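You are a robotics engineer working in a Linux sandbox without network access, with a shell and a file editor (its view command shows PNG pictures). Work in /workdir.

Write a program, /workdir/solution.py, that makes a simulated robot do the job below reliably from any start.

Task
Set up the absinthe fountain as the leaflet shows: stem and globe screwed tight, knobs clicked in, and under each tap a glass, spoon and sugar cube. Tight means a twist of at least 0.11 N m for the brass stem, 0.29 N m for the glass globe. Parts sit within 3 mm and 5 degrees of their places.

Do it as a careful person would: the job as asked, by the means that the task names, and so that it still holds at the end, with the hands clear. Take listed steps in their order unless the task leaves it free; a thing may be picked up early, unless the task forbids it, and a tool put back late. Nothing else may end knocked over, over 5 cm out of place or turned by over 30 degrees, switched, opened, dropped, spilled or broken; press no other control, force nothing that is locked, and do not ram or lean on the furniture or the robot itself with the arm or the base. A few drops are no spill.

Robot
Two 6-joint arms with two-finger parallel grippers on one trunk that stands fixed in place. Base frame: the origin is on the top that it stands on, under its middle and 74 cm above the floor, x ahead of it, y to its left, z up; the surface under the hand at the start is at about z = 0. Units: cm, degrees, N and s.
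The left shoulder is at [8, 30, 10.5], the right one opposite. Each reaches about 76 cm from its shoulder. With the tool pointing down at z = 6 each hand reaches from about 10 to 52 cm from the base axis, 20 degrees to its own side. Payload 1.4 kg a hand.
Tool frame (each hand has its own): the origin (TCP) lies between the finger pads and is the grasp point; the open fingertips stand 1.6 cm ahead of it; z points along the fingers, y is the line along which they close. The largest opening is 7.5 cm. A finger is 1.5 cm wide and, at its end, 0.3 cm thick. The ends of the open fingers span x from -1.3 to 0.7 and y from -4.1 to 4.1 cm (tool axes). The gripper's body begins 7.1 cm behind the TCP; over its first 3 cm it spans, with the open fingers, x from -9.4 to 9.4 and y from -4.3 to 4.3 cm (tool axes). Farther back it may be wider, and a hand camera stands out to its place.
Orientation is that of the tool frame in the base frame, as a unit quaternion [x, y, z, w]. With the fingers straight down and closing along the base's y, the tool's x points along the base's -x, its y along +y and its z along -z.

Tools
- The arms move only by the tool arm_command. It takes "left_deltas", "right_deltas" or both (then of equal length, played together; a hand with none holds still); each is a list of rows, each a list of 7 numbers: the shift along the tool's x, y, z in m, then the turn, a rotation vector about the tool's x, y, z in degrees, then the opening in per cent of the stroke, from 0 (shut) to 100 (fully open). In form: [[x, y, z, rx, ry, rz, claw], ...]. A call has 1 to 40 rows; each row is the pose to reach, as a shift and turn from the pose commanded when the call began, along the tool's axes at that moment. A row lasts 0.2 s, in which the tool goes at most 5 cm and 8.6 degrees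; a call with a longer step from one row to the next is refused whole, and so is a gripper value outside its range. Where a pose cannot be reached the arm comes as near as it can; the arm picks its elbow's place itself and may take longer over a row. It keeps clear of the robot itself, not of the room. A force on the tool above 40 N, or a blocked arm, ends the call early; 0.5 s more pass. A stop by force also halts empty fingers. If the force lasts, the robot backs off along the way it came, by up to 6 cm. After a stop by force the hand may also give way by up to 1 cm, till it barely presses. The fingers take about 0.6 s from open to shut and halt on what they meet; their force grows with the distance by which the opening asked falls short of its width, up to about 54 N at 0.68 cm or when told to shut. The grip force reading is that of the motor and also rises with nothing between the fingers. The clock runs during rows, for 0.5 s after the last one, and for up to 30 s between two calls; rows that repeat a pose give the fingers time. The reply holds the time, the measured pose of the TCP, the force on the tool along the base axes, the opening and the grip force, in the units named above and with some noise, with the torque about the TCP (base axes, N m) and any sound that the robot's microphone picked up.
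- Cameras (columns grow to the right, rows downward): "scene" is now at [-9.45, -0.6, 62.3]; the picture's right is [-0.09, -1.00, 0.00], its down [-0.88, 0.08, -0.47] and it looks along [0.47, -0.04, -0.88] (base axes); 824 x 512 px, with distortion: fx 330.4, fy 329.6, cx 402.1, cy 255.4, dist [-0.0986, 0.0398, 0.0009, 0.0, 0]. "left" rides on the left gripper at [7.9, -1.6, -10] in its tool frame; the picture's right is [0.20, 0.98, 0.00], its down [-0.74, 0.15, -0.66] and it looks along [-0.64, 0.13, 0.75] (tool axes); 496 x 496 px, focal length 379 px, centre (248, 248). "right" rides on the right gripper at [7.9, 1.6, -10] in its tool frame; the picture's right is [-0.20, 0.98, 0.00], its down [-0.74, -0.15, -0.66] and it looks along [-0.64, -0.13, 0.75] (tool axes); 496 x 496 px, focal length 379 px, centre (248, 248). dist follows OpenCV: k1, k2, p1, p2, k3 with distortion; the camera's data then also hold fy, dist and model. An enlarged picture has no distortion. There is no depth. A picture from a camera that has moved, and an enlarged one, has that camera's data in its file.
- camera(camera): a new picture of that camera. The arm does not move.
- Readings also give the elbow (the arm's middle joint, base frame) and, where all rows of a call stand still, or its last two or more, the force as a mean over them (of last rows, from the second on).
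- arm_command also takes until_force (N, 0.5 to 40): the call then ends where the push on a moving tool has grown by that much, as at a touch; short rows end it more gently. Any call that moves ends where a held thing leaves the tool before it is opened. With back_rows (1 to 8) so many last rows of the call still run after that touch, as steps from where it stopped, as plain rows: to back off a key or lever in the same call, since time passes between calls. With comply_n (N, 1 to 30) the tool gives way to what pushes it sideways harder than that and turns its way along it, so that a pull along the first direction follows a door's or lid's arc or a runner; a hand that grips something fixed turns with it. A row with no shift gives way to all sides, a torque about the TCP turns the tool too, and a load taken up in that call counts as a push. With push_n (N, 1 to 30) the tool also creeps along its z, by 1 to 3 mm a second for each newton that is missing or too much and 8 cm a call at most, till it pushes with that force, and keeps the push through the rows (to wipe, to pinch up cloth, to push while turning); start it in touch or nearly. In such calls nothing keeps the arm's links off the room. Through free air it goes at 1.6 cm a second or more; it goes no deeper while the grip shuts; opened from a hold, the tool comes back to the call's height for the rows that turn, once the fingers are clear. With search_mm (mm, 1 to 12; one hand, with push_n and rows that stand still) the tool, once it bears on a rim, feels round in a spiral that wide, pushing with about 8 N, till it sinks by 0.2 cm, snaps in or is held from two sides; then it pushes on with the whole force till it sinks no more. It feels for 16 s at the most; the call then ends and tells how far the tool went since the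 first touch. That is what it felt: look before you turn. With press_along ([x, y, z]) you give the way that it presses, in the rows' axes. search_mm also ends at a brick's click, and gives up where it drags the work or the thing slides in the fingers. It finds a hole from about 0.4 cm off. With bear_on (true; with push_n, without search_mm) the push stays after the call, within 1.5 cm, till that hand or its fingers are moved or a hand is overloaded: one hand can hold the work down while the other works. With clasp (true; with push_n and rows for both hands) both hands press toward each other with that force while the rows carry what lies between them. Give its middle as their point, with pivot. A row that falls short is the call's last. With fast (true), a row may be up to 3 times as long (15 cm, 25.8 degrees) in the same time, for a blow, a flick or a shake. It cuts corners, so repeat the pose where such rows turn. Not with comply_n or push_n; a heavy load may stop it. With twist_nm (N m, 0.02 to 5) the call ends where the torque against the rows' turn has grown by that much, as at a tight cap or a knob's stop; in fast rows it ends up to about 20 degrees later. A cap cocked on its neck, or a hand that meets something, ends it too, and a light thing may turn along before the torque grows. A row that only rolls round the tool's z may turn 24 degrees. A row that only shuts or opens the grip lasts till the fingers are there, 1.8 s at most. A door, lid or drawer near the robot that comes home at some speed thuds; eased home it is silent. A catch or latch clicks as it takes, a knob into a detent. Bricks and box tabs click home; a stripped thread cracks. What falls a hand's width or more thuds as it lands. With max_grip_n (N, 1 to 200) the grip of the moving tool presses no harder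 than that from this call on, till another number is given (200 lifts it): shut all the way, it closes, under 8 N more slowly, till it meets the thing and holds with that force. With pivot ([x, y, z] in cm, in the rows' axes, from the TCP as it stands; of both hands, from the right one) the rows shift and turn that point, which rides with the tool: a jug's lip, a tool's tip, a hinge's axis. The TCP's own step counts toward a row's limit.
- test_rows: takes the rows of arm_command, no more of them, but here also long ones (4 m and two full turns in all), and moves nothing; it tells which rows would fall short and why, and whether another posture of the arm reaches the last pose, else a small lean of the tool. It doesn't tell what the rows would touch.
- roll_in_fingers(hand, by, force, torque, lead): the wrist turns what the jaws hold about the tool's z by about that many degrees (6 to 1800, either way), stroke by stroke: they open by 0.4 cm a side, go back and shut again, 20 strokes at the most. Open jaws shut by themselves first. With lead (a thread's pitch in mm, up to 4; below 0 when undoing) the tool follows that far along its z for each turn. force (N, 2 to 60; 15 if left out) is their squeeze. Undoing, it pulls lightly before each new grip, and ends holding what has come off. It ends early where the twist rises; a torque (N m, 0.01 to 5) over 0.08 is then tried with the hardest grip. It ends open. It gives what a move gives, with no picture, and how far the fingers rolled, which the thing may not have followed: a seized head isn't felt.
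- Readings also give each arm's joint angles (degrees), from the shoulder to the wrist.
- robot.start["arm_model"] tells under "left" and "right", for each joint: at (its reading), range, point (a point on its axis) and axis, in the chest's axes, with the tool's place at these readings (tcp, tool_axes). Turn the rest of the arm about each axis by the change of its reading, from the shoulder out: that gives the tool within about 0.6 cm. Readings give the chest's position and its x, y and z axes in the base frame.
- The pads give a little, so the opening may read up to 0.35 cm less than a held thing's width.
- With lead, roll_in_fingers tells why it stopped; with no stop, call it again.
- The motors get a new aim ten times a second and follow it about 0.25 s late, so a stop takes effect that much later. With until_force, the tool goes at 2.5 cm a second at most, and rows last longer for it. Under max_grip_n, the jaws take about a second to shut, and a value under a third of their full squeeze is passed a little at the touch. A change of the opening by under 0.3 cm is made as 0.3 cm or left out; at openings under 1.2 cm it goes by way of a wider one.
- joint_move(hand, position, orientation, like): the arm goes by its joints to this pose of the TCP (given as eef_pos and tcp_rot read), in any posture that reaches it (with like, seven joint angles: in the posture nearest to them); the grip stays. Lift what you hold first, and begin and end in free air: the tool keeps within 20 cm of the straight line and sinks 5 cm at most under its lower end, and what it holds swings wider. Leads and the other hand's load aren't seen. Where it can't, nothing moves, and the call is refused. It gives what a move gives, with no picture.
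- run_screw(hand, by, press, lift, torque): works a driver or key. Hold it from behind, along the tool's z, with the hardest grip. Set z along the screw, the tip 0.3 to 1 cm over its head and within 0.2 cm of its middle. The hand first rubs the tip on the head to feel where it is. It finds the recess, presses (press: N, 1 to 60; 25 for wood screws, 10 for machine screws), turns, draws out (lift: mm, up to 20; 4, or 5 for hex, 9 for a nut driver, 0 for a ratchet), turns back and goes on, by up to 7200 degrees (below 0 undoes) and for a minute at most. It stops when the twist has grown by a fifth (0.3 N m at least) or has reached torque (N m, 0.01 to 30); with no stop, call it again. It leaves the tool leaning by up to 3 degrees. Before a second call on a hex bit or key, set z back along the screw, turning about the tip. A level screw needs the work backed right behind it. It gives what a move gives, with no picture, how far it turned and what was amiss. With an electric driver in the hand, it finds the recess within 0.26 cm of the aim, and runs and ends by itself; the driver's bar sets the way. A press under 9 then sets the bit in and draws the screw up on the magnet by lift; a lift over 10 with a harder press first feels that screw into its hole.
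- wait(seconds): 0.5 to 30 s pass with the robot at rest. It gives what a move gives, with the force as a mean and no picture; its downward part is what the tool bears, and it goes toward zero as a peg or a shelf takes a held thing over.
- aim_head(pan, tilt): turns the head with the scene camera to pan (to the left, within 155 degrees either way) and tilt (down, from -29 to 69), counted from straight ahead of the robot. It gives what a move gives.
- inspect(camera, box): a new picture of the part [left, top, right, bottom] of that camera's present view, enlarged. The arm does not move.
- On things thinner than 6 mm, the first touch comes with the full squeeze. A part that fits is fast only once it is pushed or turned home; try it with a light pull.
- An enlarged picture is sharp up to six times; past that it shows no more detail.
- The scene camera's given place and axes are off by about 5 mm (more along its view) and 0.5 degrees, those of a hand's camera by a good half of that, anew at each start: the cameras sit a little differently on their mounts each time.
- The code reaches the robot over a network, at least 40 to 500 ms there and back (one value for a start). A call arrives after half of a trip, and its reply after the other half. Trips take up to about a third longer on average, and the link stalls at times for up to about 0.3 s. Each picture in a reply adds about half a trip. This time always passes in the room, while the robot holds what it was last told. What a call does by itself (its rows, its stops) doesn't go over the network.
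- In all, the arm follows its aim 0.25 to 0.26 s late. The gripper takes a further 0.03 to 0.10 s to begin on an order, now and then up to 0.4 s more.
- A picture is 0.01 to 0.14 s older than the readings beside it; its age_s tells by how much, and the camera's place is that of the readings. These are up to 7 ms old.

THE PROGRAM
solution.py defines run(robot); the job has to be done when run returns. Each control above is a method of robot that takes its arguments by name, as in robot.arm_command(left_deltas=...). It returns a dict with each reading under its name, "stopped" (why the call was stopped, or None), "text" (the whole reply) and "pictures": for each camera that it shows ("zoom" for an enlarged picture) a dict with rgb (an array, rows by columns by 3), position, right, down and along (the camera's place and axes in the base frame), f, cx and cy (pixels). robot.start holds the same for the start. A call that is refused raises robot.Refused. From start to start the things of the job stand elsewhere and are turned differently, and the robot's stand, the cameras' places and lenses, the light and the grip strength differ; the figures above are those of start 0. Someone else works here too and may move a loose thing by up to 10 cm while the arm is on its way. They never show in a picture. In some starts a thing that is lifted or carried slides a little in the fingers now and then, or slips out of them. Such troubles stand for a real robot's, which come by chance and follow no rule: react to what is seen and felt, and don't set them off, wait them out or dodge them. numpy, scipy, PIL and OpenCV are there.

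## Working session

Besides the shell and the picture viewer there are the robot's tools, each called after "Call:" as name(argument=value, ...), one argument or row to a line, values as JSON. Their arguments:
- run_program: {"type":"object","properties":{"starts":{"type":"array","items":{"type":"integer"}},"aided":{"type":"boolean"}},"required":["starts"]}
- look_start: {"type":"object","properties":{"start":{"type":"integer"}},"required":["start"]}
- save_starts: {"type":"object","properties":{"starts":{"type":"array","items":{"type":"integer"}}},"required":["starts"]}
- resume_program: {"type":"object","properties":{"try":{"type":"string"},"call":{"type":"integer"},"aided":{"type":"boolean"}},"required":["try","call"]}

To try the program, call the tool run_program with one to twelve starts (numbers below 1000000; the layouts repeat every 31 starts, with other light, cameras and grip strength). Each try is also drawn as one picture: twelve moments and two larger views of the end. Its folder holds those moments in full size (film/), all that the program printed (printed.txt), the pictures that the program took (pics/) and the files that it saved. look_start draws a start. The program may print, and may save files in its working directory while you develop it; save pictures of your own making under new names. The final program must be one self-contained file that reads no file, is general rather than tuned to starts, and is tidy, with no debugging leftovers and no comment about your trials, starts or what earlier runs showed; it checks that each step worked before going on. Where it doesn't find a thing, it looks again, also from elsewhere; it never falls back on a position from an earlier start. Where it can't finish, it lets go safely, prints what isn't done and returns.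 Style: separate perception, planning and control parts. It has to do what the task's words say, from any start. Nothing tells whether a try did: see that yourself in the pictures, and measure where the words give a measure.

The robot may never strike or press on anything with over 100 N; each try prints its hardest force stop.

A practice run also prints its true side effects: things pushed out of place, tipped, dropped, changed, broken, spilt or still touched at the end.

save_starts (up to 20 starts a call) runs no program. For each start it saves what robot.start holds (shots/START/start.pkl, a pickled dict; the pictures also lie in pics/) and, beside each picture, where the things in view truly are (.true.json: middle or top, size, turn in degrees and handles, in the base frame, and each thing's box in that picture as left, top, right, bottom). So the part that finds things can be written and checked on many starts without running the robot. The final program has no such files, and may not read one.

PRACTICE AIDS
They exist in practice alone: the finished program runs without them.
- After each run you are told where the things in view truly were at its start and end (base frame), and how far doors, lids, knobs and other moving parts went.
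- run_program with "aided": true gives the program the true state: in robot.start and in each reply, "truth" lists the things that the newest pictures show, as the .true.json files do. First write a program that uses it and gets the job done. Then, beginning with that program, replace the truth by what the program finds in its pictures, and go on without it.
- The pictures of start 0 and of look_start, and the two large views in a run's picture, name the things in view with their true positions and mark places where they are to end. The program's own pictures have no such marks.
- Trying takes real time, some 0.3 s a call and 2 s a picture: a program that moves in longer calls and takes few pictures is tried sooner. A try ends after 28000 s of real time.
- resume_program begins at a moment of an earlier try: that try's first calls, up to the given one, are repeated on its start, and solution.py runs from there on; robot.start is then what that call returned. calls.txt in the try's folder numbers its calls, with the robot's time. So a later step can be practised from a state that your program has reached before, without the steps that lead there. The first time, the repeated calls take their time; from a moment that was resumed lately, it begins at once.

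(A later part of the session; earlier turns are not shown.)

```bash
cd /workdir && cat src/00_head.py src/10_geometry.py src/20_shapes.py
```

```text
"""Sets up the absinthe fountain with a two-armed robot.

The file has five parts: geometry, the shapes of the things, perception (outlines of known
shapes fitted to pictures), planning (kinematics, clearance, grasps, paths) and control (moves
steered by the cameras), followed by the leaflet's steps. Units are cm, degrees and N.
"""
import collections
import contextlib
import copy
import functools
import itertools
import math

import cv2
import numpy as np
from scipy.sparse.csgraph import dijkstra
from scipy.spatial import ConvexHull
from scipy.spatial.transform import Rotation


# ------------------------------------------------------------------------------------------------
# Geometry
# ------------------------------------------------------------------------------------------------

UP = np.array([0.0, 0.0, 1.0])


def spin(axis, degrees):
    """4x4 turn about coordinate axis 0, 1 or 2; an array of angles gives an array of turns."""
    angle = np.radians(degrees)
    i, j = (axis + 1) % 3, (axis + 2) % 3
    T = np.zeros(np.shape(angle) + (4, 4))
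    T[..., axis, axis] = T[..., 3, 3] = 1
    T[..., i, i] = T[..., j, j] = np.cos(angle)
    T[..., j, i] = np.sin(angle)
    T[..., i, j] = -np.sin(angle)
    return T


def rot_x(degrees):
    return spin(0, degrees)


def rot_y(degrees):
    return spin(1, degrees)


def rot_z(degrees):
    return spin(2, degrees)


def shift(x, y, z):
    T = np.zeros(np.broadcast(x, y, z).shape + (4, 4)) + np.eye(4)
    T[..., 0, 3], T[..., 1, 3], T[..., 2, 3] = x, y, z
    return T


def pose_of(rotation, position):
    T = np.eye(4)
    T[:3, :3], T[:3, 3] = rotation, position
    return T


def inverse(T):
    return np.linalg.inv(T)


def apply(T, points):
    """Carries points by one pose or by a stack of poses."""
    points = np.asarray(points, float)
    if T.ndim == 2:
        return points @ T[:3, :3].T + T[:3, 3]
    return points @ np.swapaxes(T[..., :3, :3], -1, -2) + T[..., None, :3, 3]


def from_twist(twist):
    """Pose from a shift and a rotation vector in radians."""
    return pose_of(cv2.Rodrigues(np.array(twist[3:], float))[0], twist[:3])


def to_twist(T):
    return np.concatenate([T[:3, 3], Rotation.from_matrix(T[:3, :3]).as_rotvec()])


def gap(A, B):
    """Distance and angle between two poses."""
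    cosine = (np.sum(A[:3, :3] * B[:3, :3]) - 1) / 2
    return norm(A[:3, 3] - B[:3, 3]), math.degrees(math.acos(min(1.0, max(-1.0, cosine))))


def norm(v):
    return np.linalg.norm(v, axis=-1)


def unit(v):
    v = np.asarray(v, float)
    return v / np.maximum(norm(v), 1e-12)[..., None]


def wrap(degrees, period=360):
    return (degrees + period / 2) % period - period / 2


def heading(v):
    return math.degrees(math.atan2(v[1], v[0]))


def lean(T):
    """Angle between a pose's z axis and the vertical."""
    return math.degrees(math.acos(min(1.0, max(-1.0, T[2, 2]))))


def straight(A, B, step=2.0, turn=6.0):
    """Poses along the straight way from A (left out) to B."""
    twist = to_twist(inverse(A) @ B)
    count = int(max(norm(twist[:3]) / step, math.degrees(norm(twist[3:])) / turn)) + 1
    return [A @ from_twist(twist * i / count) for i in range(1, count + 1)]


# ------------------------------------------------------------------------------------------------
# Shapes
# ------------------------------------------------------------------------------------------------

# How the inside of an outline differs from what lies round it, as weights on log(R, G, B).
# Without weights it may be lighter or darker.
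TINTS = {
    "none": (0.0, 0.0, 0.0),
    "brass": (0.45, 0.45, -0.9),
    "green": (-0.75, 0.85, -0.1),
    "white": (0.0, 0.35, 0.65),
    "sugar": (0.0, 0.0, 0.0),
    "steel": (-0.7, 0.1, 0.9),
    "clear": (-0.8, 0.0, 0.8),
    "dark": (-0.6, -0.4, -0.1),
    "wood": (0.7, 0.4, -0.4),
}
TINT_INDEX = {name: i for i, name in enumerate(TINTS)}
TINT_TABLE = np.array(list(TINTS.values()))
COMPASS = unit([way for way in itertools.product((-1, 0, 1), repeat=3) if any(way)])


class Convex:
    """A convex solid, kept as half spaces."""

    def __init__(self, points, clear=False):
        hull, self.clear = ConvexHull(points), clear
        self.corners = hull.points[hull.vertices]
        self.planes = np.unique(hull.equations.round(4), axis=0)
        bevels = np.column_stack([COMPASS, -(self.corners @ COMPASS.T).max(0)])
        self.bevelled = np.vstack([self.planes, bevels]).T
        self.centre = (self.corners.min(0) + self.corners.max(0)) / 2
        self.radius = norm(self.corners - self.centre).max()

    def hides(self, points, eye):
        """Which of the points lie behind this solid as seen from the eye."""
        rays = eye - points
        along = np.clip(((self.centre - points) * rays).sum(1) / (rays * rays).sum(1), 0, 1)
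        hidden = norm(points + along[:, None] * rays - self.centre) < self.radius
        if hidden.any():
            height = points[hidden] @ self.planes[:, :3].T + self.planes[:, 3] + 0.03
            rate = rays[hidden] @ self.planes[:, :3].T
            rate[np.abs(rate) < 1e-9] = 1e-9
            enter = np.where(rate < 0, -height / rate, 0).max(1)
            leave = np.where(rate > 0, -height / rate, 1).min(1)
            hidden[hidden] = np.maximum(enter, 0) < np.minimum(leave, 1)
        return hidden


def box_corners(x, y, z):
    return np.array(list(itertools.product(x, y, z)), float)


def rod(a, b, radius, far_radius=None, sides=10):
    """Corners of a many-sided rod from a to b."""
    a, b = np.array(a, float), np.array(b, float)
    axis = unit(b - a)
    u = unit(np.cross(axis, [1, 0, 0] if abs(axis[0]) < 0.9 else [0, 1, 0]))
    angle = np.arange(sides) * 2 * np.pi / sides
    ring = np.outer(np.cos(angle), u) + np.outer(np.sin(angle), np.cross(axis, u))
    return np.vstack([a + radius * ring, b + (radius if far_radius is None else far_radius) * ring])


class Shape:
    """A rigid shape: its edges, its turned surfaces and the convex solids that fill it."""

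    def __init__(self, spacing=0.12):
        self.spacing = spacing
        self.edges = np.zeros((0, 14))   # point, tangent, two face normals, tint, kind
        self.lathes = []
        self.solids = []

    def _add_edges(self, points, tangent, first, second, tint, kind):
        columns = [np.broadcast_to(c, points.shape) for c in (points, tangent, first, second)]
        tail = np.broadcast_to([TINT_INDEX[tint], kind], (len(points), 2))
        self.edges = np.vstack([self.edges, np.hstack(columns + [tail])])

    def _add_line(self, a, b, first, second, tint, kind):
        count = round(norm(b - a) / self.spacing)
        if count:
            share = (np.arange(count)[:, None] + 0.5) / count
            self._add_edges(a + share * (b - a), unit(b - a), first, second, tint, kind)

    def solid(self, points, clear=False):
        self.solids.append(Convex(points, clear))
        return self

    def lathe(self, profile, tint, at=np.eye(4), filled=True, ends=True):
        """A turned surface. The (radius, height) profile runs upward along the outside."""
        profile = np.array(profile, float)
        self.lathes.append((profile, at, TINT_INDEX[tint]))
        steps = unit(np.diff(profile, axis=0))
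        normals = np.column_stack([steps[:, 1], -steps[:, 0]])
        for i in range(1, len(profile) - 1) if ends else ():
            (radius, height), before, after = profile[i], normals[i - 1], normals[i]
            convex = before[0] * after[1] - before[1] * after[0] > 0
            sharp = before @ after < math.cos(math.radians(50))
            angle = np.linspace(0, 2 * np.pi, max(12, int(6.3 * radius / self.spacing)), False)
            out = np.column_stack([np.cos(angle), np.sin(angle), 0 * angle])
            turned = [v @ at[:3, :3].T for v in (np.cross(UP, out), before[0] * out + before[1] * UP,
                                                 after[0] * out + after[1] * UP)]
            if convex or sharp:
                self._add_edges(apply(at, radius * out + height * UP), *turned, tint,
                                convex + 2 * sharp)
        for (r0, z0), (r1, z1) in zip(profile, profile[1:]) if filled else ():
            if z1 > z0 + 0.05:
                self.solid(apply(at, rod([0, 0, z0], [0, 0, z1], max(r0, 0.01), max(r1, 0.01), 12)), tint == "clear")
        return self

    def plate(self, outline, low, high, tint):
        """A flat piece with a counter-clockwise outline, or a slot with a clockwise one."""
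        ring = np.column_stack([outline, np.zeros(len(outline))])
        sides = np.cross(unit(np.roll(ring, -1, 0) - ring), UP)
        for a, b, side, before in zip(ring, np.roll(ring, -1, 0), sides, np.roll(sides, 1, 0)):
            self._add_line(a + high * UP, b + high * UP, side, UP, tint, 3)
            self._add_line(a + low * UP, b + low * UP, side, -UP, tint, 3)
            self._add_line(a + low * UP, a + high * UP, side, before, tint, 3)
        return self

    def block(self, points, tint):
        """The convex body round the points."""
        hull = ConvexHull(points)
        for i, (corners, others) in enumerate(zip(hull.simplices, hull.neighbors)):
            for k, j in enumerate(others):
                first, second = hull.equations[i, :3], hull.equations[j, :3]
                if j > i and first @ second < 0.9999:
                    a, b = hull.points[np.delete(corners, k)]
                    self._add_line(a, b, first, second, tint, 1 + 2 * (first @ second < 0.6))
        return self.solid(points)

    def loft(self, sections, tint):
        """A body through counter-clockwise cross sections, given from its root to its free end."""
        sections = np.array(sections, float)
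        for low, high in zip(sections, sections[1:]):
            across = np.roll(low + high, -1, 0) - (low + high)
            sides = unit(np.cross(across, high - low + np.roll(high - low, -1, 0)))
            for a, b, side, before in zip(low, high, sides, np.roll(sides, 1, 0)):
                self._add_line(a, b, side, before, tint, 1)
            self.solid(np.vstack([low, high]))
        for a, b, side in zip(high, np.roll(high, -1, 0), sides):
            self._add_line(a, b, side, UP, tint, 1)
        return self

    def corners(self):
        return np.vstack([solid.corners for solid in self.solids])

    def bounds(self):
        return np.array([self.corners.min(0), self.corners.max(0)])

    def skin(self):
        """Points spread thinly through the shape."""
        points = np.vstack([self.corners] + [(s.corners[:, None] * k + s.corners * (1 - k)).reshape(-1, 3)
                                             for s in self.solids for k in (0.25, 0.5)])
        cell = max(0.8, min(self.bounds[1] - self.bounds[0]) / 4)
        return points[np.unique(np.round(points / cell), axis=0, return_index=True)[1]]

    def distance(self, points):
        """From points to the shape; never more than the true distance, and below zero inside."""
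        return np.min([(points @ s.bevelled[:3] + s.bevelled[3]).max(-1) for s in self.solids], 0)

    def outline(self, eye):
        """Edges as seen from the eye: points, tangents, outward ways, tints, and which are rims."""
        e = self.edges
        sight = eye - e[:, :3]
        first, second = (sight * e[:, 6:9]).sum(1) > 0, (sight * e[:, 9:12]).sum(1) > 0
        rim = (first != second) & (e[:, 13] % 2 == 1)
        keep = rim | (first & second & (e[:, 13] >= 2))
        e = e[keep]
        rows = [np.column_stack([e[:, :6], e[:, 6:9] + e[:, 9:12], e[:, 12], rim[keep]])]
        for profile, at, tint in self.lathes:
            x, y, z = apply(inverse(at), eye)
            for a, b in zip(profile, profile[1:]):
                count = round(norm(b - a) / self.spacing)
                nr, nz = unit([b[1] - a[1], a[0] - b[0]])
                if not count or nr < 0.05:
                    continue
                cosine = (a[0] - nz / nr * (z - a[1])) / max(math.hypot(x, y), 1e-6)
                for side in (1, -1) if abs(cosine) < 1 else ():
                    angle = math.atan2(y, x) + side * math.acos(cosine)
                    plane = np.array([[math.cos(angle), math.sin(angle), 0], UP]) @ at[:3, :3].T
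                    row = np.empty((count, 11))
                    share = (np.arange(count)[:, None] + 0.5) / count
                    row[:, :3] = (a + share * (b - a)) @ plane + at[:3, 3]
                    row[:, 3:] = [*(unit(b - a) @ plane), *(np.array([nr, nz]) @ plane), tint, 1]
                    rows.append(row)
        return np.vstack(rows)


def mirrored(half):
    """Counter-clockwise outline from its right half, given from the bottom up."""
    return half + [(-x, y) for x, y in reversed(half)]


def rounded_box(x, y, z, radius):
    inner = box_corners(*[(a + radius, b - radius) for a, b in (x, y, z)])
    return (inner[:, None] + radius * COMPASS).reshape(-1, 3)


SLAB_TOP, BOSS_TOP, STUD_TOP = 2.12, 4.0, 5.1  # heights on the base
RING_X = 9.8                                   # rings, from the base's middle
STEM_COLLAR, STEM_TOP = 12.25, 16.3
HUB_HEIGHT, SOCKET_X, SOCKET_TOP = 3.0, 7.5, 2.4
KNOB_PIN, KNOB_HEIGHT = 1.4, 3.6
GLASS_HEIGHT, GLOBE_HEIGHT, LID_PLUG = 10.05, 11.2, 0.7
SPOON_THICKNESS, CUBE_SIZE = 0.2, 1.6
REST_HEIGHT, DISH_FLOOR = 1.6, 0.4


def base_shape():
    top = SLAB_TOP
    shape = Shape(0.2).block(rounded_box((-14, 14), (-5.75, 5.75), (0.3, top), 0.2), "white")
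    shape.lathe([(0, top), (3.58, top), (3.58, 2.4), (1.82, 3.18), (1.6, BOSS_TOP), (0, BOSS_TOP)], "brass")
    shape.lathe([(0.35, BOSS_TOP), (0.35, STUD_TOP), (0, STUD_TOP)], "brass")
    for x in (-RING_X, RING_X):
        shape.lathe([(2.9, top), (3.2, top), (3.2, 2.5), (2.9, 2.5), (2.9, top), (3.2, top)], "brass",
                    shift(x, 0, 0), filled=False)
    return shape


def stem_shape():
    return Shape().lathe([(0, 0), (1.58, 0), (1.49, 1.35), (0.89, 2.25), (1.22, 5.1), (1.21, 9.5),
                          (0.88, 11.05), (1.47, 11.77), (1.47, STEM_COLLAR), (0.58, STEM_COLLAR),
                          (0.58, 15.1), (0.36, 15.25), (0.36, STEM_TOP), (0, STEM_TOP)], "brass")


def crossarm_shape():
    shape = Shape().lathe([(0, 0), (1.64, 0), (1.64, HUB_HEIGHT), (0.61, HUB_HEIGHT), (0.61, 2.5)], "brass")
    for turn in (rot_z(0), rot_z(180)):
        shape.lathe([(0, 0.2), (0.55, 0.2), (0.99, 0.6), (0.99, SOCKET_TOP), (0.46, SOCKET_TOP),
                     (0.46, 2)], "brass", turn @ shift(SOCKET_X, 0, 0))
        tube = turn @ shift(0, 0, 1.2) @ rot_y(90)
        shape.lathe([(0.48, 1.6), (0.48, SOCKET_X - 1)], "brass", tube, ends=False)
        shape.lathe([(0.28, SOCKET_X + 1), (0.28, 9.5)], "brass", tube, ends=False)
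        shape.lathe([(0, 0.25), (0.28, 0.25), (0.28, 0.9)], "brass", turn @ shift(RING_X, 0, 0))
    return shape


def knob_shape():
    shape = Shape(0.06)
    shape.lathe([(0, 0), (0.28, 0), (0.38, 0.17), (0.38, KNOB_PIN), (0.78, KNOB_PIN), (0.78, 1.8),
                 (0.7, 1.8)], "brass")
    return shape.lathe([(0.7, 1.8), (0.87, 2.15), (0.86, 3.3), (0.65, 3.55), (0, KNOB_HEIGHT)], "green")


def glass_shape():
    return Shape().lathe([(0, 0), (2.48, 0), (2.48, 0.3), (0.76, 0.92), (0.72, 2.5), (1.18, 3.3),
                          (1.87, 4.1), (2.1, 5.5), (2.5, 7.8), (2.9, GLASS_HEIGHT),
                          (0, GLASS_HEIGHT)], "green")


def globe_shape():
    shape = Shape().lathe([(0, 0), (2.12, 0), (1.9, 1.6), (1.5, 1.6)], "brass")
    shape.lathe([(1.9, 1.6), (3.1, 2.2), (3.9, 2.9), (4.3, 3.6), (4.77, 5.4), (4.72, 6.3), (4.15, 7.9),
                 (3.5, 8.5), (2.54, 9.2), (2.54, 9.7)], "clear")
    return shape.lathe([(2.5, 9.7), (2.68, 9.7), (2.68, GLOBE_HEIGHT), (0, GLOBE_HEIGHT)], "brass")


def lid_shape():
    return Shape(0.1).lathe([(0, 0), (2.22, 0), (2.22, LID_PLUG), (2.8, LID_PLUG), (2.8, 1.0),
                             (1.7, 1.7), (0.5, 2.1), (0.78, 2.55), (0.75, 3.5), (0.54, 3.8), (0, 3.8)],
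                            "brass")


def spoon_shape():
    """The origin is under the middle of the slots; the tip points along y."""
    handle = [(0.3, -8.92), (0.54, -8.6), (0.4, -4.0)]
    blade = [(0.4, -4.0), (1.7, -3.1), (1.78, -2.7), (1.52, 2.4), (1.35, 2.8), (0.15, 4.17)]
    shape = Shape(0.1).plate(mirrored(handle + blade[1:]), 0, SPOON_THICKNESS, "steel")
    for x, y in itertools.product((-0.9, 0, 0.9), (-1.8, -0.1, 1.6)):
        slot = [(x - 0.13, y - 0.6), (x - 0.13, y + 0.6), (x + 0.13, y + 0.6), (x + 0.13, y - 0.6)]
        shape.plate(slot, SPOON_THICKNESS - 0.01, SPOON_THICKNESS, "none")
    for half in (handle, blade):
        shape.solid([(x, y, z) for x, y in mirrored(half) for z in (0, SPOON_THICKNESS)])
    return shape


def cube_shape():
    return Shape(0.08).block(box_corners((-0.78, 0.78), (-0.78, 0.78), (0.02, 1.58)), "sugar")


def rest_shape():
    shape = Shape(0.15).block(box_corners((-3.4, 3.4), (-0.5, 0.5), (0, 0.8)), "wood")
    for x in (-3.9, 3.9):
        shape.block(box_corners((x - 0.5, x + 0.5), (-4.8, 4.8), (0, REST_HEIGHT)), "wood")
    return shape


def dish_shape():
    half = [(4.3, -3.35), (4.75, -3.2), (4.95, -2.7), (4.95, 2.7), (4.75, 3.2), (4.3, 3.35)]
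    shape = Shape(0.15).plate(mirrored(half), 0.1, 0.7, "dark")
    shape.solid([(x, y, z) for x, y in mirrored(half) for z in (0.1, DISH_FLOOR)])
    for side in (1, -1):
        shape.solid(box_corners((-4.3, 4.3), (2.9 * side, 3.35 * side), (0.1, 0.7)))
        shape.solid(box_corners((4.5 * side, 4.95 * side), (-2.7, 2.7), (0.1, 0.7)))
    return shape


def leaflet_shape():
    """The board faces toward -x; the origin is under the middle of its lower edge."""
    shape = Shape(0.5).block([(x, y, z) for x, z in ((0, 0.2), (0.2, 0.1), (12.4, 26.5), (12.6, 26.4))
                              for y in (-21, 21)], "white")
    return shape.solid([(x, y, z) for x, z in ((1, 0), (19.3, 0), (13, 26)) for y in (-20.8, 20.8)])


def pick_block_shape():
    """Only its top stands out from the table."""
    shape = Shape(0.25).plate(mirrored([(10, -2.25), (10, 2.25)]), 2.5, 2.6, "wood")
    return shape.solid(box_corners((-10, 10), (-2.25, 2.25), (2.5, 2.6)))


SHAPES = {"base": base_shape(), "stem": stem_shape(), "crossarm": crossarm_shape(),
          "knob": knob_shape(), "glass": glass_shape(), "globe": globe_shape(), "lid": lid_shape(),
          "spoon": spoon_shape(), "cube": cube_shape(), "rest": rest_shape(), "dish": dish_shape(),
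          "block": Shape(0.15).block(box_corners((-5, 5), (-1.8, 1.8), (0, 2)), "wood"),
          "stand": Shape(0.3).block(box_corners((-13.5, 13.5), (-3.5, 3.5), (0, 3.2)), "dark"),
          "leaflet": leaflet_shape(), "pick block": pick_block_shape()}

# What is kept clear of round things that are larger than their outlines.
BULK = {"pick block": Shape().solid(box_corners((-10.3, 10.3), (-2.5, 2.5), (0, 2.6)))
        .solid(box_corners((-9, 9), (-1.2, 1.2), (2.6, 13.2)))}

PARTS = {"stem": 1, "glass": 2, "spoon": 2, "cube": 2, "crossarm": 1, "knob": 2, "globe": 1, "lid": 1}

# The turns about its axis that leave each thing looking the same; round things go by ten degrees.
TURNS = {kind: rot_z(np.arange(0, 360, {"stem": 10, "glass": 10, "knob": 10, "globe": 10, "lid": 10, "cube": 90,
                                        "spoon": 360, "leaflet": 360}.get(kind, 180))) for kind in SHAPES}


def resting_poses(shape, leans):
    """Poses in which a shape lies on the table, on the faces of its hull nearest to these leans."""
    planes, poses = ConvexHull(shape.corners).equations, []
    for degrees in leans:
        down = -rot_y(degrees)[2, :3]
        down = planes[(planes[:, :3] @ down).argmax(), :3]
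        pose = rot_y(math.degrees(math.atan2(math.hypot(*down[:2]), -down[2])))
        middle = apply(pose, shape.bounds.mean(0))
        poses.append(shift(-middle[0], -middle[1], -apply(pose, shape.corners)[:, 2].min()) @ pose)
    return poses


# How each thing may lie on the table; the first way is the usual one.
RESTS = {kind: [np.eye(4)] for kind in SHAPES} | {kind: resting_poses(SHAPES[kind], leans) for kind, leans in {
    "stem": (90, 0), "knob": (90,), "glass": (0, 90)}.items()}
RESTS["spoon"].insert(0, shift(0, 0, REST_HEIGHT))

# The heights at which things lie on other things.
FLOORS = {"base": SLAB_TOP, "dish": DISH_FLOOR}

# Cross sections of a finger in the tool frame: z, the two limits of x, and the two limits of y
# counted from the gripping face.
FINGER = np.array([[-6.5, 0.78, -9.4, 0.6, 2.7], [-5, 0.78, -6.7, 0.42, 2.3], [-3, 0.79, -4.41, 0.19, 1.47],
                   [-1.5, 0.8, -3.08, 0.1, 0.8], [0, 0.76, -1.72, 0.01, 0.53], [1, 0.76, -0.85, 0, 0.34],
                   [1.6, 0.7, -0.35, 0.01, 0.28]])
OPENING = 7.5


@functools.cache
def fingers_shape(width):
    shape = Shape(0.1)
    for side in (1, -1):
        shape.loft([[(x, side * (width / 2 + y), z) for x, y in ((a, c), (a, d), (b, d), (b, c))][::side]
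                    for z, a, b, c, d in FINGER[1:]], "dark")
    return shape


@functools.cache
def finger_balls(width):
    """Balls (x, y, z, radius) that fill both fingers."""
    balls = []
    for z in (1.45, 1.0, 0.5, -0.1, -0.9, -1.8, -2.9, -4.1, -5.2, -6.3):
        front, back, inner, outer = (np.interp(z, FINGER[:, 0], FINGER[:, i]) for i in range(1, 5))
        radius = (outer - inner) / 2
        for x in np.linspace(front - radius, back + radius, int((front - back) / (3.2 * radius)) + 1):
            balls += [(x, side * (width / 2 + inner + radius), z, radius) for side in (1, -1)]
    return np.array(balls)


def hand_balls(side):
    """Balls that fill the gripper's body, its motor and its camera."""
    body = [(x, y, -7.8, 1.8) for x in (-8.2, -5.6, -3, -0.4) for y in (-4, -1.4, 1.4, 4)]
    motor = [(-4.4, 0, z, 3.6) for z in (-11.5, -14.5, -17.5, -20)] + [(-8.3, 0, -10.2, 2)]
    stalk = [(x, -0.15 * side * (x + 2), -12.3, 1.1) for x in (0.5, 2.8, 5.1)]
    return np.array(body + motor + stalk + [(8.7, -1.75 * side, -11.3, 2.5)])


PALM = Shape().solid(box_corners((-9.4, 0.9), (-5, 5), (-9, -6.2))).solid(rod((-4.4, 0, -9), (-4.4, 0, -20), 3.2))


def lens_mount_shape(side):
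    shape = Shape().solid(rod((-1.6, 0, -12.5), (7, -1.5 * side, -12), 0.7))
    return shape.solid(rod((8.7, -1.75 * side, -13.2), (8.7, -1.75 * side, -9.8), 2))


# The links of an arm as rods in their own frames: link, one end, the other end, radius.
LINKS = [(1, (0, 0, 0), (0, 0, 26.4), 4.1), (2, (-6, 0, 3), (-6, 0, 24.5), 3.9),
         (2, (0, -1.7, 0), (0, 1.7, 0), 4.4), (2, (-6, -1.7, 1.5), (-6, 1.7, 1.5), 4.2),
         (3, (0, 0, 0), (0, 0, 7.4), 4.3), (3, (-4.5, 0, 6.6), (-8, 0, 7), 4.1)]
GUARD = Shape().solid(rod((0, 0, -4), (0, 0, 5), 8.5, sides=16))   # the robot keeps its hands out of this
PEDESTAL = Shape().solid(rod((0, 0, -10.5), (0, 0, 4), 5.5)).solid(box_corners((-6, 6), (-10, 10), (-10.5, -9)))
```

```bash
cd /workdir && cat src/30_vision.py
```

```text
# ------------------------------------------------------------------------------------------------
# Perception: fitting outlines to pictures
# ------------------------------------------------------------------------------------------------

def scatter(spread, at=np.eye(4)):
    """Covariance of a pose from spreads (cm, then degrees) along and about the axes of `at`."""
    spread = np.repeat(spread, 3) if len(spread) == 2 else np.array(spread, float)
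    R = at[:3, :3]
    carry = np.block([[R, np.cross(at[:3, 3], R.T).T], [0 * R, R]])
    carry = carry * np.maximum(spread * np.repeat([1, np.pi / 180], 3), 1e-5)
    return carry @ carry.T


class Frame:
    """A pose relative to a parent frame. With a spread (cm and degrees) a fit may change it."""

    def __init__(self, pose=np.eye(4), spread=None, parent=None):
        self.parent = parent
        self.reset(pose, spread)

    def reset(self, pose=None, spread=None):
        self.pose = self.expected = self.pose if pose is None else pose
        self.posterior = self.covariance = scatter(spread) if np.ndim(spread) == 1 else spread

    @property
    def world(self):
        return self.pose if self.parent is None else self.parent.world @ self.pose

    def rides_on(self, frame):
        return self is frame or (self.parent is not None and self.parent.rides_on(frame))

    def chain(self):
        """The frames that a fit may change, from this one up."""
        above = self.parent.chain() if self.parent else []
        return above if self.covariance is None else [self] + above


class Thing:
    """A shape at a frame."""

    def __init__(self, kind, frame, shape=None):
        self.kind, self.frame, self.shape = kind, frame, shape or SHAPES[kind]

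    @property
    def pose(self):
        return self.frame.world

    @property
    def position(self):
        return self.frame.world[:3, 3]

    @property
    def middle(self):
        return apply(self.pose, self.shape.bounds.mean(0))

    def corners(self):
        return apply(self.pose, self.shape.corners)


def stand(thing, pose, slide, turn, parent=None):
    """Says that a thing rests at about this pose: it may be off sideways and about the vertical."""
    thing.frame.parent = parent
    thing.frame.reset(pose if parent is None else inverse(parent.world) @ pose)
    level = inverse(pose) @ shift(*thing.middle)
    thing.frame.reset(spread=scatter((slide, slide, 0.02, 0.15, 0.15, turn), level))


def camera_pose(picture):
    axes = np.column_stack([picture["right"], picture["down"], picture["along"]])
    u, _, v = np.linalg.svd(axes)
    return pose_of(u @ v, picture["position"])


class View:
    """A picture without distortion, taken from a camera frame."""

    def __init__(self, picture, frame, blockers=()):
        self.frame, self.blockers = frame, list(blockers)
        self.rgb = np.ascontiguousarray(picture["rgb"])
        self.f, self.centre = float(picture["f"]), np.array([picture["cx"], picture["cy"]], float)
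        self.size = np.array(self.rgb.shape[1::-1])
        self._blurred, self._slopes = {}, {}

    def blurred(self, sigma):
        if sigma not in self._blurred:
            self._blurred[sigma] = cv2.GaussianBlur(self.rgb.astype(np.float32), (0, 0), sigma)
        return self._blurred[sigma]

    def detach(self):
        """Leaves the view where it is when its camera moves on."""
        self.frame = Frame(self.frame.world, (0.08, 0.15))
        self.blockers = [Thing(thing.kind, Frame(thing.pose), thing.shape) for thing in self.blockers]
        return self

    def project(self, points):
        """Pixels and depths of points."""
        local = apply(inverse(self.frame.world), points)
        depth = local[..., 2]
        return self.f * local[..., :2] / np.maximum(depth, 1e-3)[..., None] + self.centre, depth

    def pixel_rates(self, points):
        """How the pixels of points change as the points move: one 2x3 matrix a point."""
        pixels, depth = self.project(points)
        axes = self.frame.world[:3, :3].T
        rates = self.f * axes[:2] - (pixels - self.centre)[:, :, None] * axes[2]
        return rates / np.maximum(depth, 1e-3)[:, None, None]

    def inside(self, pixels, margin=0):
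        return ((pixels > margin) & (pixels < self.size - margin)).all(-1)

    def on_level(self, pixels, height):
        """Where the rays through pixels meet a level plane."""
        T = self.frame.world
        flat = (np.asarray(pixels, float) - self.centre) / self.f
        rays = np.concatenate([flat, np.ones(flat.shape[:-1] + (1,))], -1) @ T[:3, :3].T
        return T[:3, 3] + rays * (height - T[2, 3]) / np.minimum(rays[..., 2:], -1e-3)

    def sample(self, image, pixels):
        spots = (pixels - 0.5).astype(np.float32)
        return cv2.remap(image, spots[..., 0], spots[..., 1], cv2.INTER_LINEAR,
                         borderMode=cv2.BORDER_REPLICATE)

    def slopes(self, tint, sigma):
        """Gradient of a tint across the picture, squashed to lengths under one."""
        if (tint, sigma) not in self._slopes:
            weights = TINT_TABLE[tint] if TINT_TABLE[tint].any() else np.full(3, 0.33)
            level = np.log(self.blurred(1.0) + 20) @ weights.astype(np.float32)
            slope = np.dstack([cv2.Sobel(level, cv2.CV_32F, *d, scale=1 / 8) for d in ((1, 0), (0, 1))])
            length = np.sqrt((slope * slope).sum(2, keepdims=True))
            slope *= length / (length * length + 0.022 ** 2)
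            slope = cv2.GaussianBlur(slope, (0, 0), sigma) * (0.6 + 0.45 * sigma)
            self._slopes[tint, sigma] = slope / np.maximum(1, norm(slope))[..., None]
        return self._slopes[tint, sigma]

    def edge_strength(self, pixels, normals, tints, sigma):
        """How well the picture shows edges with these outward normals at these pixels."""
        strength = np.zeros(pixels.shape[:-1], np.float32)
        for tint in np.unique(tints):
            chosen = tints == tint
            slope = self.sample(self.slopes(tint, sigma), pixels[:, chosen])
            across = -(slope * normals[..., chosen, :]).sum(-1)
            lengthwise = np.abs(slope[..., 0] * normals[..., chosen, 1]
                                - slope[..., 1] * normals[..., chosen, 0])
            across = across if TINT_TABLE[tint].any() else 0.5 * np.abs(across)
            strength[:, chosen] = np.maximum(across - 0.7 * lengthwise, 0)
        return strength * self.inside(pixels)


def hidden_by(things, points, eye, through_glass=False):
    hidden = np.zeros(len(points), bool)
    for thing in things:
        back = inverse(thing.pose)
        local, local_eye = apply(back, points), apply(back, eye)
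        for solid in thing.shape.solids:
            if not (through_glass and solid.clear):
                hidden |= solid.hides(local, local_eye)
    return hidden


class Trace:
    """The visible outline of one thing in one view, and the picture's edges near it."""

    def __init__(self, view, thing, others, limit=260):
        self.view, self.thing = view, thing
        T, eye = thing.pose, view.frame.world[:3, 3]
        rows = thing.shape.outline(apply(inverse(T), eye))
        pixels, depth = view.project(apply(T, rows[:, :3]))
        whole = max(len(rows), 1)
        rows = rows[view.inside(pixels, 3) & (depth > 2)]
        in_view, probed = len(rows), np.clip(len(rows), 1, 2 * limit)
        rows = rows[np.linspace(0, in_view - 1, min(in_view, probed)).astype(int)]
        rows = rows[~hidden_by([thing], apply(T, rows[:, :3]), eye, True)]
        bare = max(len(rows), 1)
        blockers = [t for t in others if t is not thing] + view.blockers
        rows = rows[~hidden_by(blockers, apply(T, rows[:, :3]), eye)]
        self.visible = in_view / whole * len(rows) / bare
        length = in_view * thing.shape.spacing * len(rows) / probed
        self.usable = len(rows) >= 12 and length > 4.5   # a shorter scrap would fit any edge
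        rows = rows[np.linspace(0, len(rows) - 1, min(len(rows), limit)).astype(int)]
        self.local, self.rim = rows[:, :3], rows[:, 10] > 0
        self.tints = np.where(self.rim, rows[:, 9], 0).astype(int)
        rates = view.pixel_rates(self.points())
        tangent = unit(np.einsum("nij,nj->ni", rates, rows[:, 3:6] @ T[:3, :3].T))
        outward = np.einsum("nij,nj->ni", rates, rows[:, 6:9] @ T[:3, :3].T)
        self.normals = tangent[:, ::-1] * [1, -1]
        self.normals *= np.where((self.normals * outward).sum(1) < 0, -1, 1)[:, None]
        self.scale = view.f / max(norm(self.points().mean(0) - eye), 1) if len(rows) else 1
        self.noise = math.hypot(0.55, 0.018 * self.scale)
        self.support = 0.0

    def __len__(self):
        return len(self.local)

    def points(self):
        return apply(self.thing.pose, self.local)

    def find_edges(self, reach):
        """Notes the four best edges along each normal, within so many pixels."""
        step = max(1.0, reach / 24)
        offsets = np.arange(-math.ceil(reach / step) - 3, math.ceil(reach / step) + 4) * step
        self.anchors = self.view.project(self.points())[0]
        line = self.anchors[:, None] + offsets[:, None] * self.normals[:, None]
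        image = self.view.blurred(0.7 if step < 1.5 else 1.5)
        side = (self.normals[:, ::-1] * [1, -1])[:, None] * step
        colours = sum(self.view.sample(image, line + k * side) for k in (-2.5, -1, 1, 2.5)) / 4
        change = (colours[:, :-2] - colours[:, 2:]) / (cv2.blur(colours, (9, 1))[:, 1:-1] + 20)
        light = change.mean(2, keepdims=True)
        strength = np.sqrt((0.55 * light[..., 0]) ** 2 + ((change - light) ** 2).sum(2))
        tinted = (change * TINT_TABLE[self.tints][:, None]).sum(2)
        strength = strength + 0.8 * np.maximum(tinted, 0)
        a, b, c = strength[:, :-2], strength[:, 1:-1], strength[:, 2:]
        fitting = np.clip(0.45 + 1.6 * tinted[:, 1:-1] / (b + 1e-6), 0.15, 1)
        quality = ((b > a) & (b >= c)) * b * b / (b * b + 0.06 ** 2) * fitting
        quality *= self.view.inside(line[:, 2:-2], 1) * np.sqrt(b / (b.max(1, keepdims=True) + 1e-6))
        where = offsets[2:-2] + step * 0.5 * (a - c) / np.minimum(a - 2 * b + c, -1e-6)
        best = np.argsort(-quality, axis=1)[:, :4]
        self.offsets = np.take_along_axis(where, best, 1)
        self.quality = np.take_along_axis(quality, best, 1)

    def misses(self, width):
        """Distance from each outline point to its edge, and the trust in that edge."""
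        moved = ((self.view.project(self.points())[0] - self.anchors) * self.normals).sum(1)
        miss = self.offsets - moved[:, None]
        likely = self.quality * np.exp(-0.5 * (miss / width) ** 2)
        total = likely.sum(1)
        return (likely * miss).sum(1) / (total + 1e-9), total / (total + 0.12)


class Fit:
    """Moves the free frames of views and things until the outlines lie on the pictures' edges.

    The pairs of view and thing are taken in turn, each searched for only as far as the earlier
    ones leave it uncertain. A pair whose outline the picture does not bear out is left out.
    """

    def __init__(self, pairs, others=(), least_support=0.45):
        self.others = list({id(t): t for t in list(others) + [t for _, t in pairs]}.values())
        frames = [f for view, thing in pairs for f in view.frame.chain() + thing.frame.chain()]
        self.frames = list({id(f): f for f in frames}.values())
        self.prior = np.zeros((6 * len(self.frames),) * 2)
        for i, frame in enumerate(self.frames):
            self.prior[6 * i:6 * i + 6, 6 * i:6 * i + 6] = np.linalg.inv(frame.covariance)
        self.covariance = np.linalg.inv(self.prior)
        self.traces = []
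        self.random = np.random.default_rng(0)
        for view, thing in pairs:
            self._take_up(view, thing, least_support)
        self.traces = [Trace(t.view, t.thing, self.others) for t in self.traces]
        self.traces = [t for t in self.traces if t.usable]
        for trace in self.traces:
            trace.find_edges(4 * trace.noise + 2)
        self._settle(self.traces, (1.6, 1.3, 1.1, 1.1))
        for i, frame in enumerate(self.frames):
            frame.posterior = self.covariance[6 * i:6 * i + 6, 6 * i:6 * i + 6]

    def support(self, thing, view=None):
        """The best share of a thing's outline that a picture bore out."""
        return max([t.support for t in self.traces if t.thing is thing and view in (None, t.view)],
                   default=0.0)

    def _rates(self, trace):
        """How the outline's pixels change with each free frame."""
        points = trace.points()
        pixel = trace.view.pixel_rates(points)
        rates = np.zeros((len(points), 2, 6 * len(self.frames)))
        for sign, owner in ((1, trace.thing.frame), (-1, trace.view.frame)):
            for frame in owner.chain():
                T, i = frame.world, 6 * self.frames.index(frame)
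                rates[:, :, i:i + 3] += sign * pixel @ T[:3, :3]
                rates[:, :, i + 3:i + 6] += sign * np.cross((points - T[:3, 3])[:, None], pixel) @ T[:3, :3]
        return rates

    def _move(self, step):
        for i, frame in enumerate(self.frames):
            frame.pose = frame.pose @ from_twist(step[6 * i:6 * i + 6])

    def _search(self, trace):
        """Tries many poses within the present uncertainty and moves to the best one."""
        pick = np.linspace(0, len(trace) - 1, min(len(trace), 110)).astype(int)
        root = np.linalg.cholesky(self.covariance + 1e-12 * np.eye(len(self.covariance)))
        rates = self._rates(trace)[pick] @ root / math.sqrt(len(pick))
        _, sizes, ways = np.linalg.svd(rates.reshape(-1, len(root)), full_matrices=False)
        used = sizes > 0.8
        if not used.any() or sizes[0] < 1.5 * trace.noise:
            return
        sizes, ways = sizes[used], ways[used]
        moves = (rates @ ways.T * math.sqrt(len(pick))).reshape(-1, len(sizes)).T
        pixels = trace.view.project(trace.points()[pick])[0]
        best, width = np.zeros((1, len(sizes))), np.full(len(sizes), 1.25)
        sigmas = [s for s in (12, 6, 3, 1.5) if s < max(sizes[0] / 2, 2)]
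        for sigma in sigmas + sigmas[-1:]:
            count = 1500 if len(best) == 1 and sizes[0] > 6 else 600
            trials = best[np.arange(count) % len(best)]
            trials[len(best):] += width * self.random.normal(size=trials[len(best):].shape)
            spots = pixels + (trials @ moves).reshape(count, -1, 2)
            score = trace.view.edge_strength(spots, trace.normals[pick], trace.tints[pick], sigma)
            score = score.mean(1) - 0.006 * (trials * trials).sum(1)
            best, width = trials[np.argsort(-score)[:12]], np.minimum(0.8 * sigma / sizes, 0.6)
        self._move(root @ ways.T @ best[0])

    def _settle(self, traces, widths):
        """Least-squares steps with edges trusted within these multiples of their noise."""
        for width in widths:
            matrix = self.prior.copy()
            drift = [to_twist(inverse(f.expected) @ f.pose) for f in self.frames]
            pull = -self.prior @ np.concatenate(drift or [[]])
            for trace in traces:
                miss, trust = trace.misses(trace.noise * (width if trace is traces[-1] else min(width, 2)))
                trace.support = float(trust[trace.rim].mean()) if trace.rim.any() else 0.0
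                rates = (self._rates(trace) * trace.normals[:, :, None]).sum(1)
                weight = trust * min(1, 40 / len(trace)) / trace.noise ** 2
                # Light and blur may swell or shrink a silhouette, so its size counts for little.
                swell = weight * trace.rim / math.sqrt(weight @ trace.rim + (0.8 * trace.noise) ** -2)
                weighted = weight * rates.T - np.outer(swell @ rates, swell)
                matrix += weighted @ rates
                pull += weighted @ miss
            self.covariance = np.linalg.inv(matrix)
            self._move(self.covariance @ pull)

    def _take_up(self, view, thing, least_support):
        before, covariance = [f.pose for f in self.frames], self.covariance
        trace = Trace(view, thing, self.others)
        if trace.usable:
            self._search(trace)
        for widths in ((5, 3.5, 2.5, 2), (2.5, 1.8, 1.4, 1.2, 1.2)):
            trace = Trace(view, thing, self.others)
            if not trace.usable:
                break
            trace.find_edges(2.5 * widths[0] * trace.noise)
            self._settle(self.traces + [trace], widths)
        if trace.usable and trace.support >= least_support:
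            self.traces.append(trace)
        else:
            self.covariance = covariance
            for frame, pose in zip(self.frames, before):
                frame.pose = pose


def agreement(views, thing, others):
    """The share of a thing's visible outline that the views bear out, and how much of it is visible."""
    borne = seen = 0.0
    for view in views:
        trace = Trace(view, thing, others)
        if trace.usable and trace.rim.any():
            trace.find_edges(4 * trace.noise + 2)
            borne += trace.visible * trace.misses(1.2 * trace.noise)[1][trace.rim].mean()
            seen += trace.visible
    return borne / max(seen, 1e-6), seen


def revise(views, thing, others, spread):
    """Tries whether a thing has strayed by about this spread, or by three times as much.

    The farther off a pose is, the better the views must bear it out. Returns the agreement in the end.
    """
    frame = thing.frame
    start, kept = frame.pose, (frame.pose, frame.covariance)
    borne, seen = agreement(views, thing, others)
    merit = borne
    for factor, good_enough in ((1, 0.85), (3, 0.55)):
        if borne < good_enough:
            frame.reset(start)
            for scale in (factor, 0.5):
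                frame.reset(spread=spread * scale ** 2)
                Fit([(view, thing) for view in views], others)
            better, shown = agreement(views, thing, others)
            move = to_twist(inverse(start) @ frame.pose)
            doubt = 0.04 + 0.04 * math.sqrt(move @ np.linalg.solve(spread, move))
            if better - doubt > merit and better > 0.48 and shown > 0.8 * seen:
                merit, borne, seen, kept = better - doubt, better, shown, (frame.pose, frame.posterior)
    frame.reset(*kept)
    return borne, seen
```

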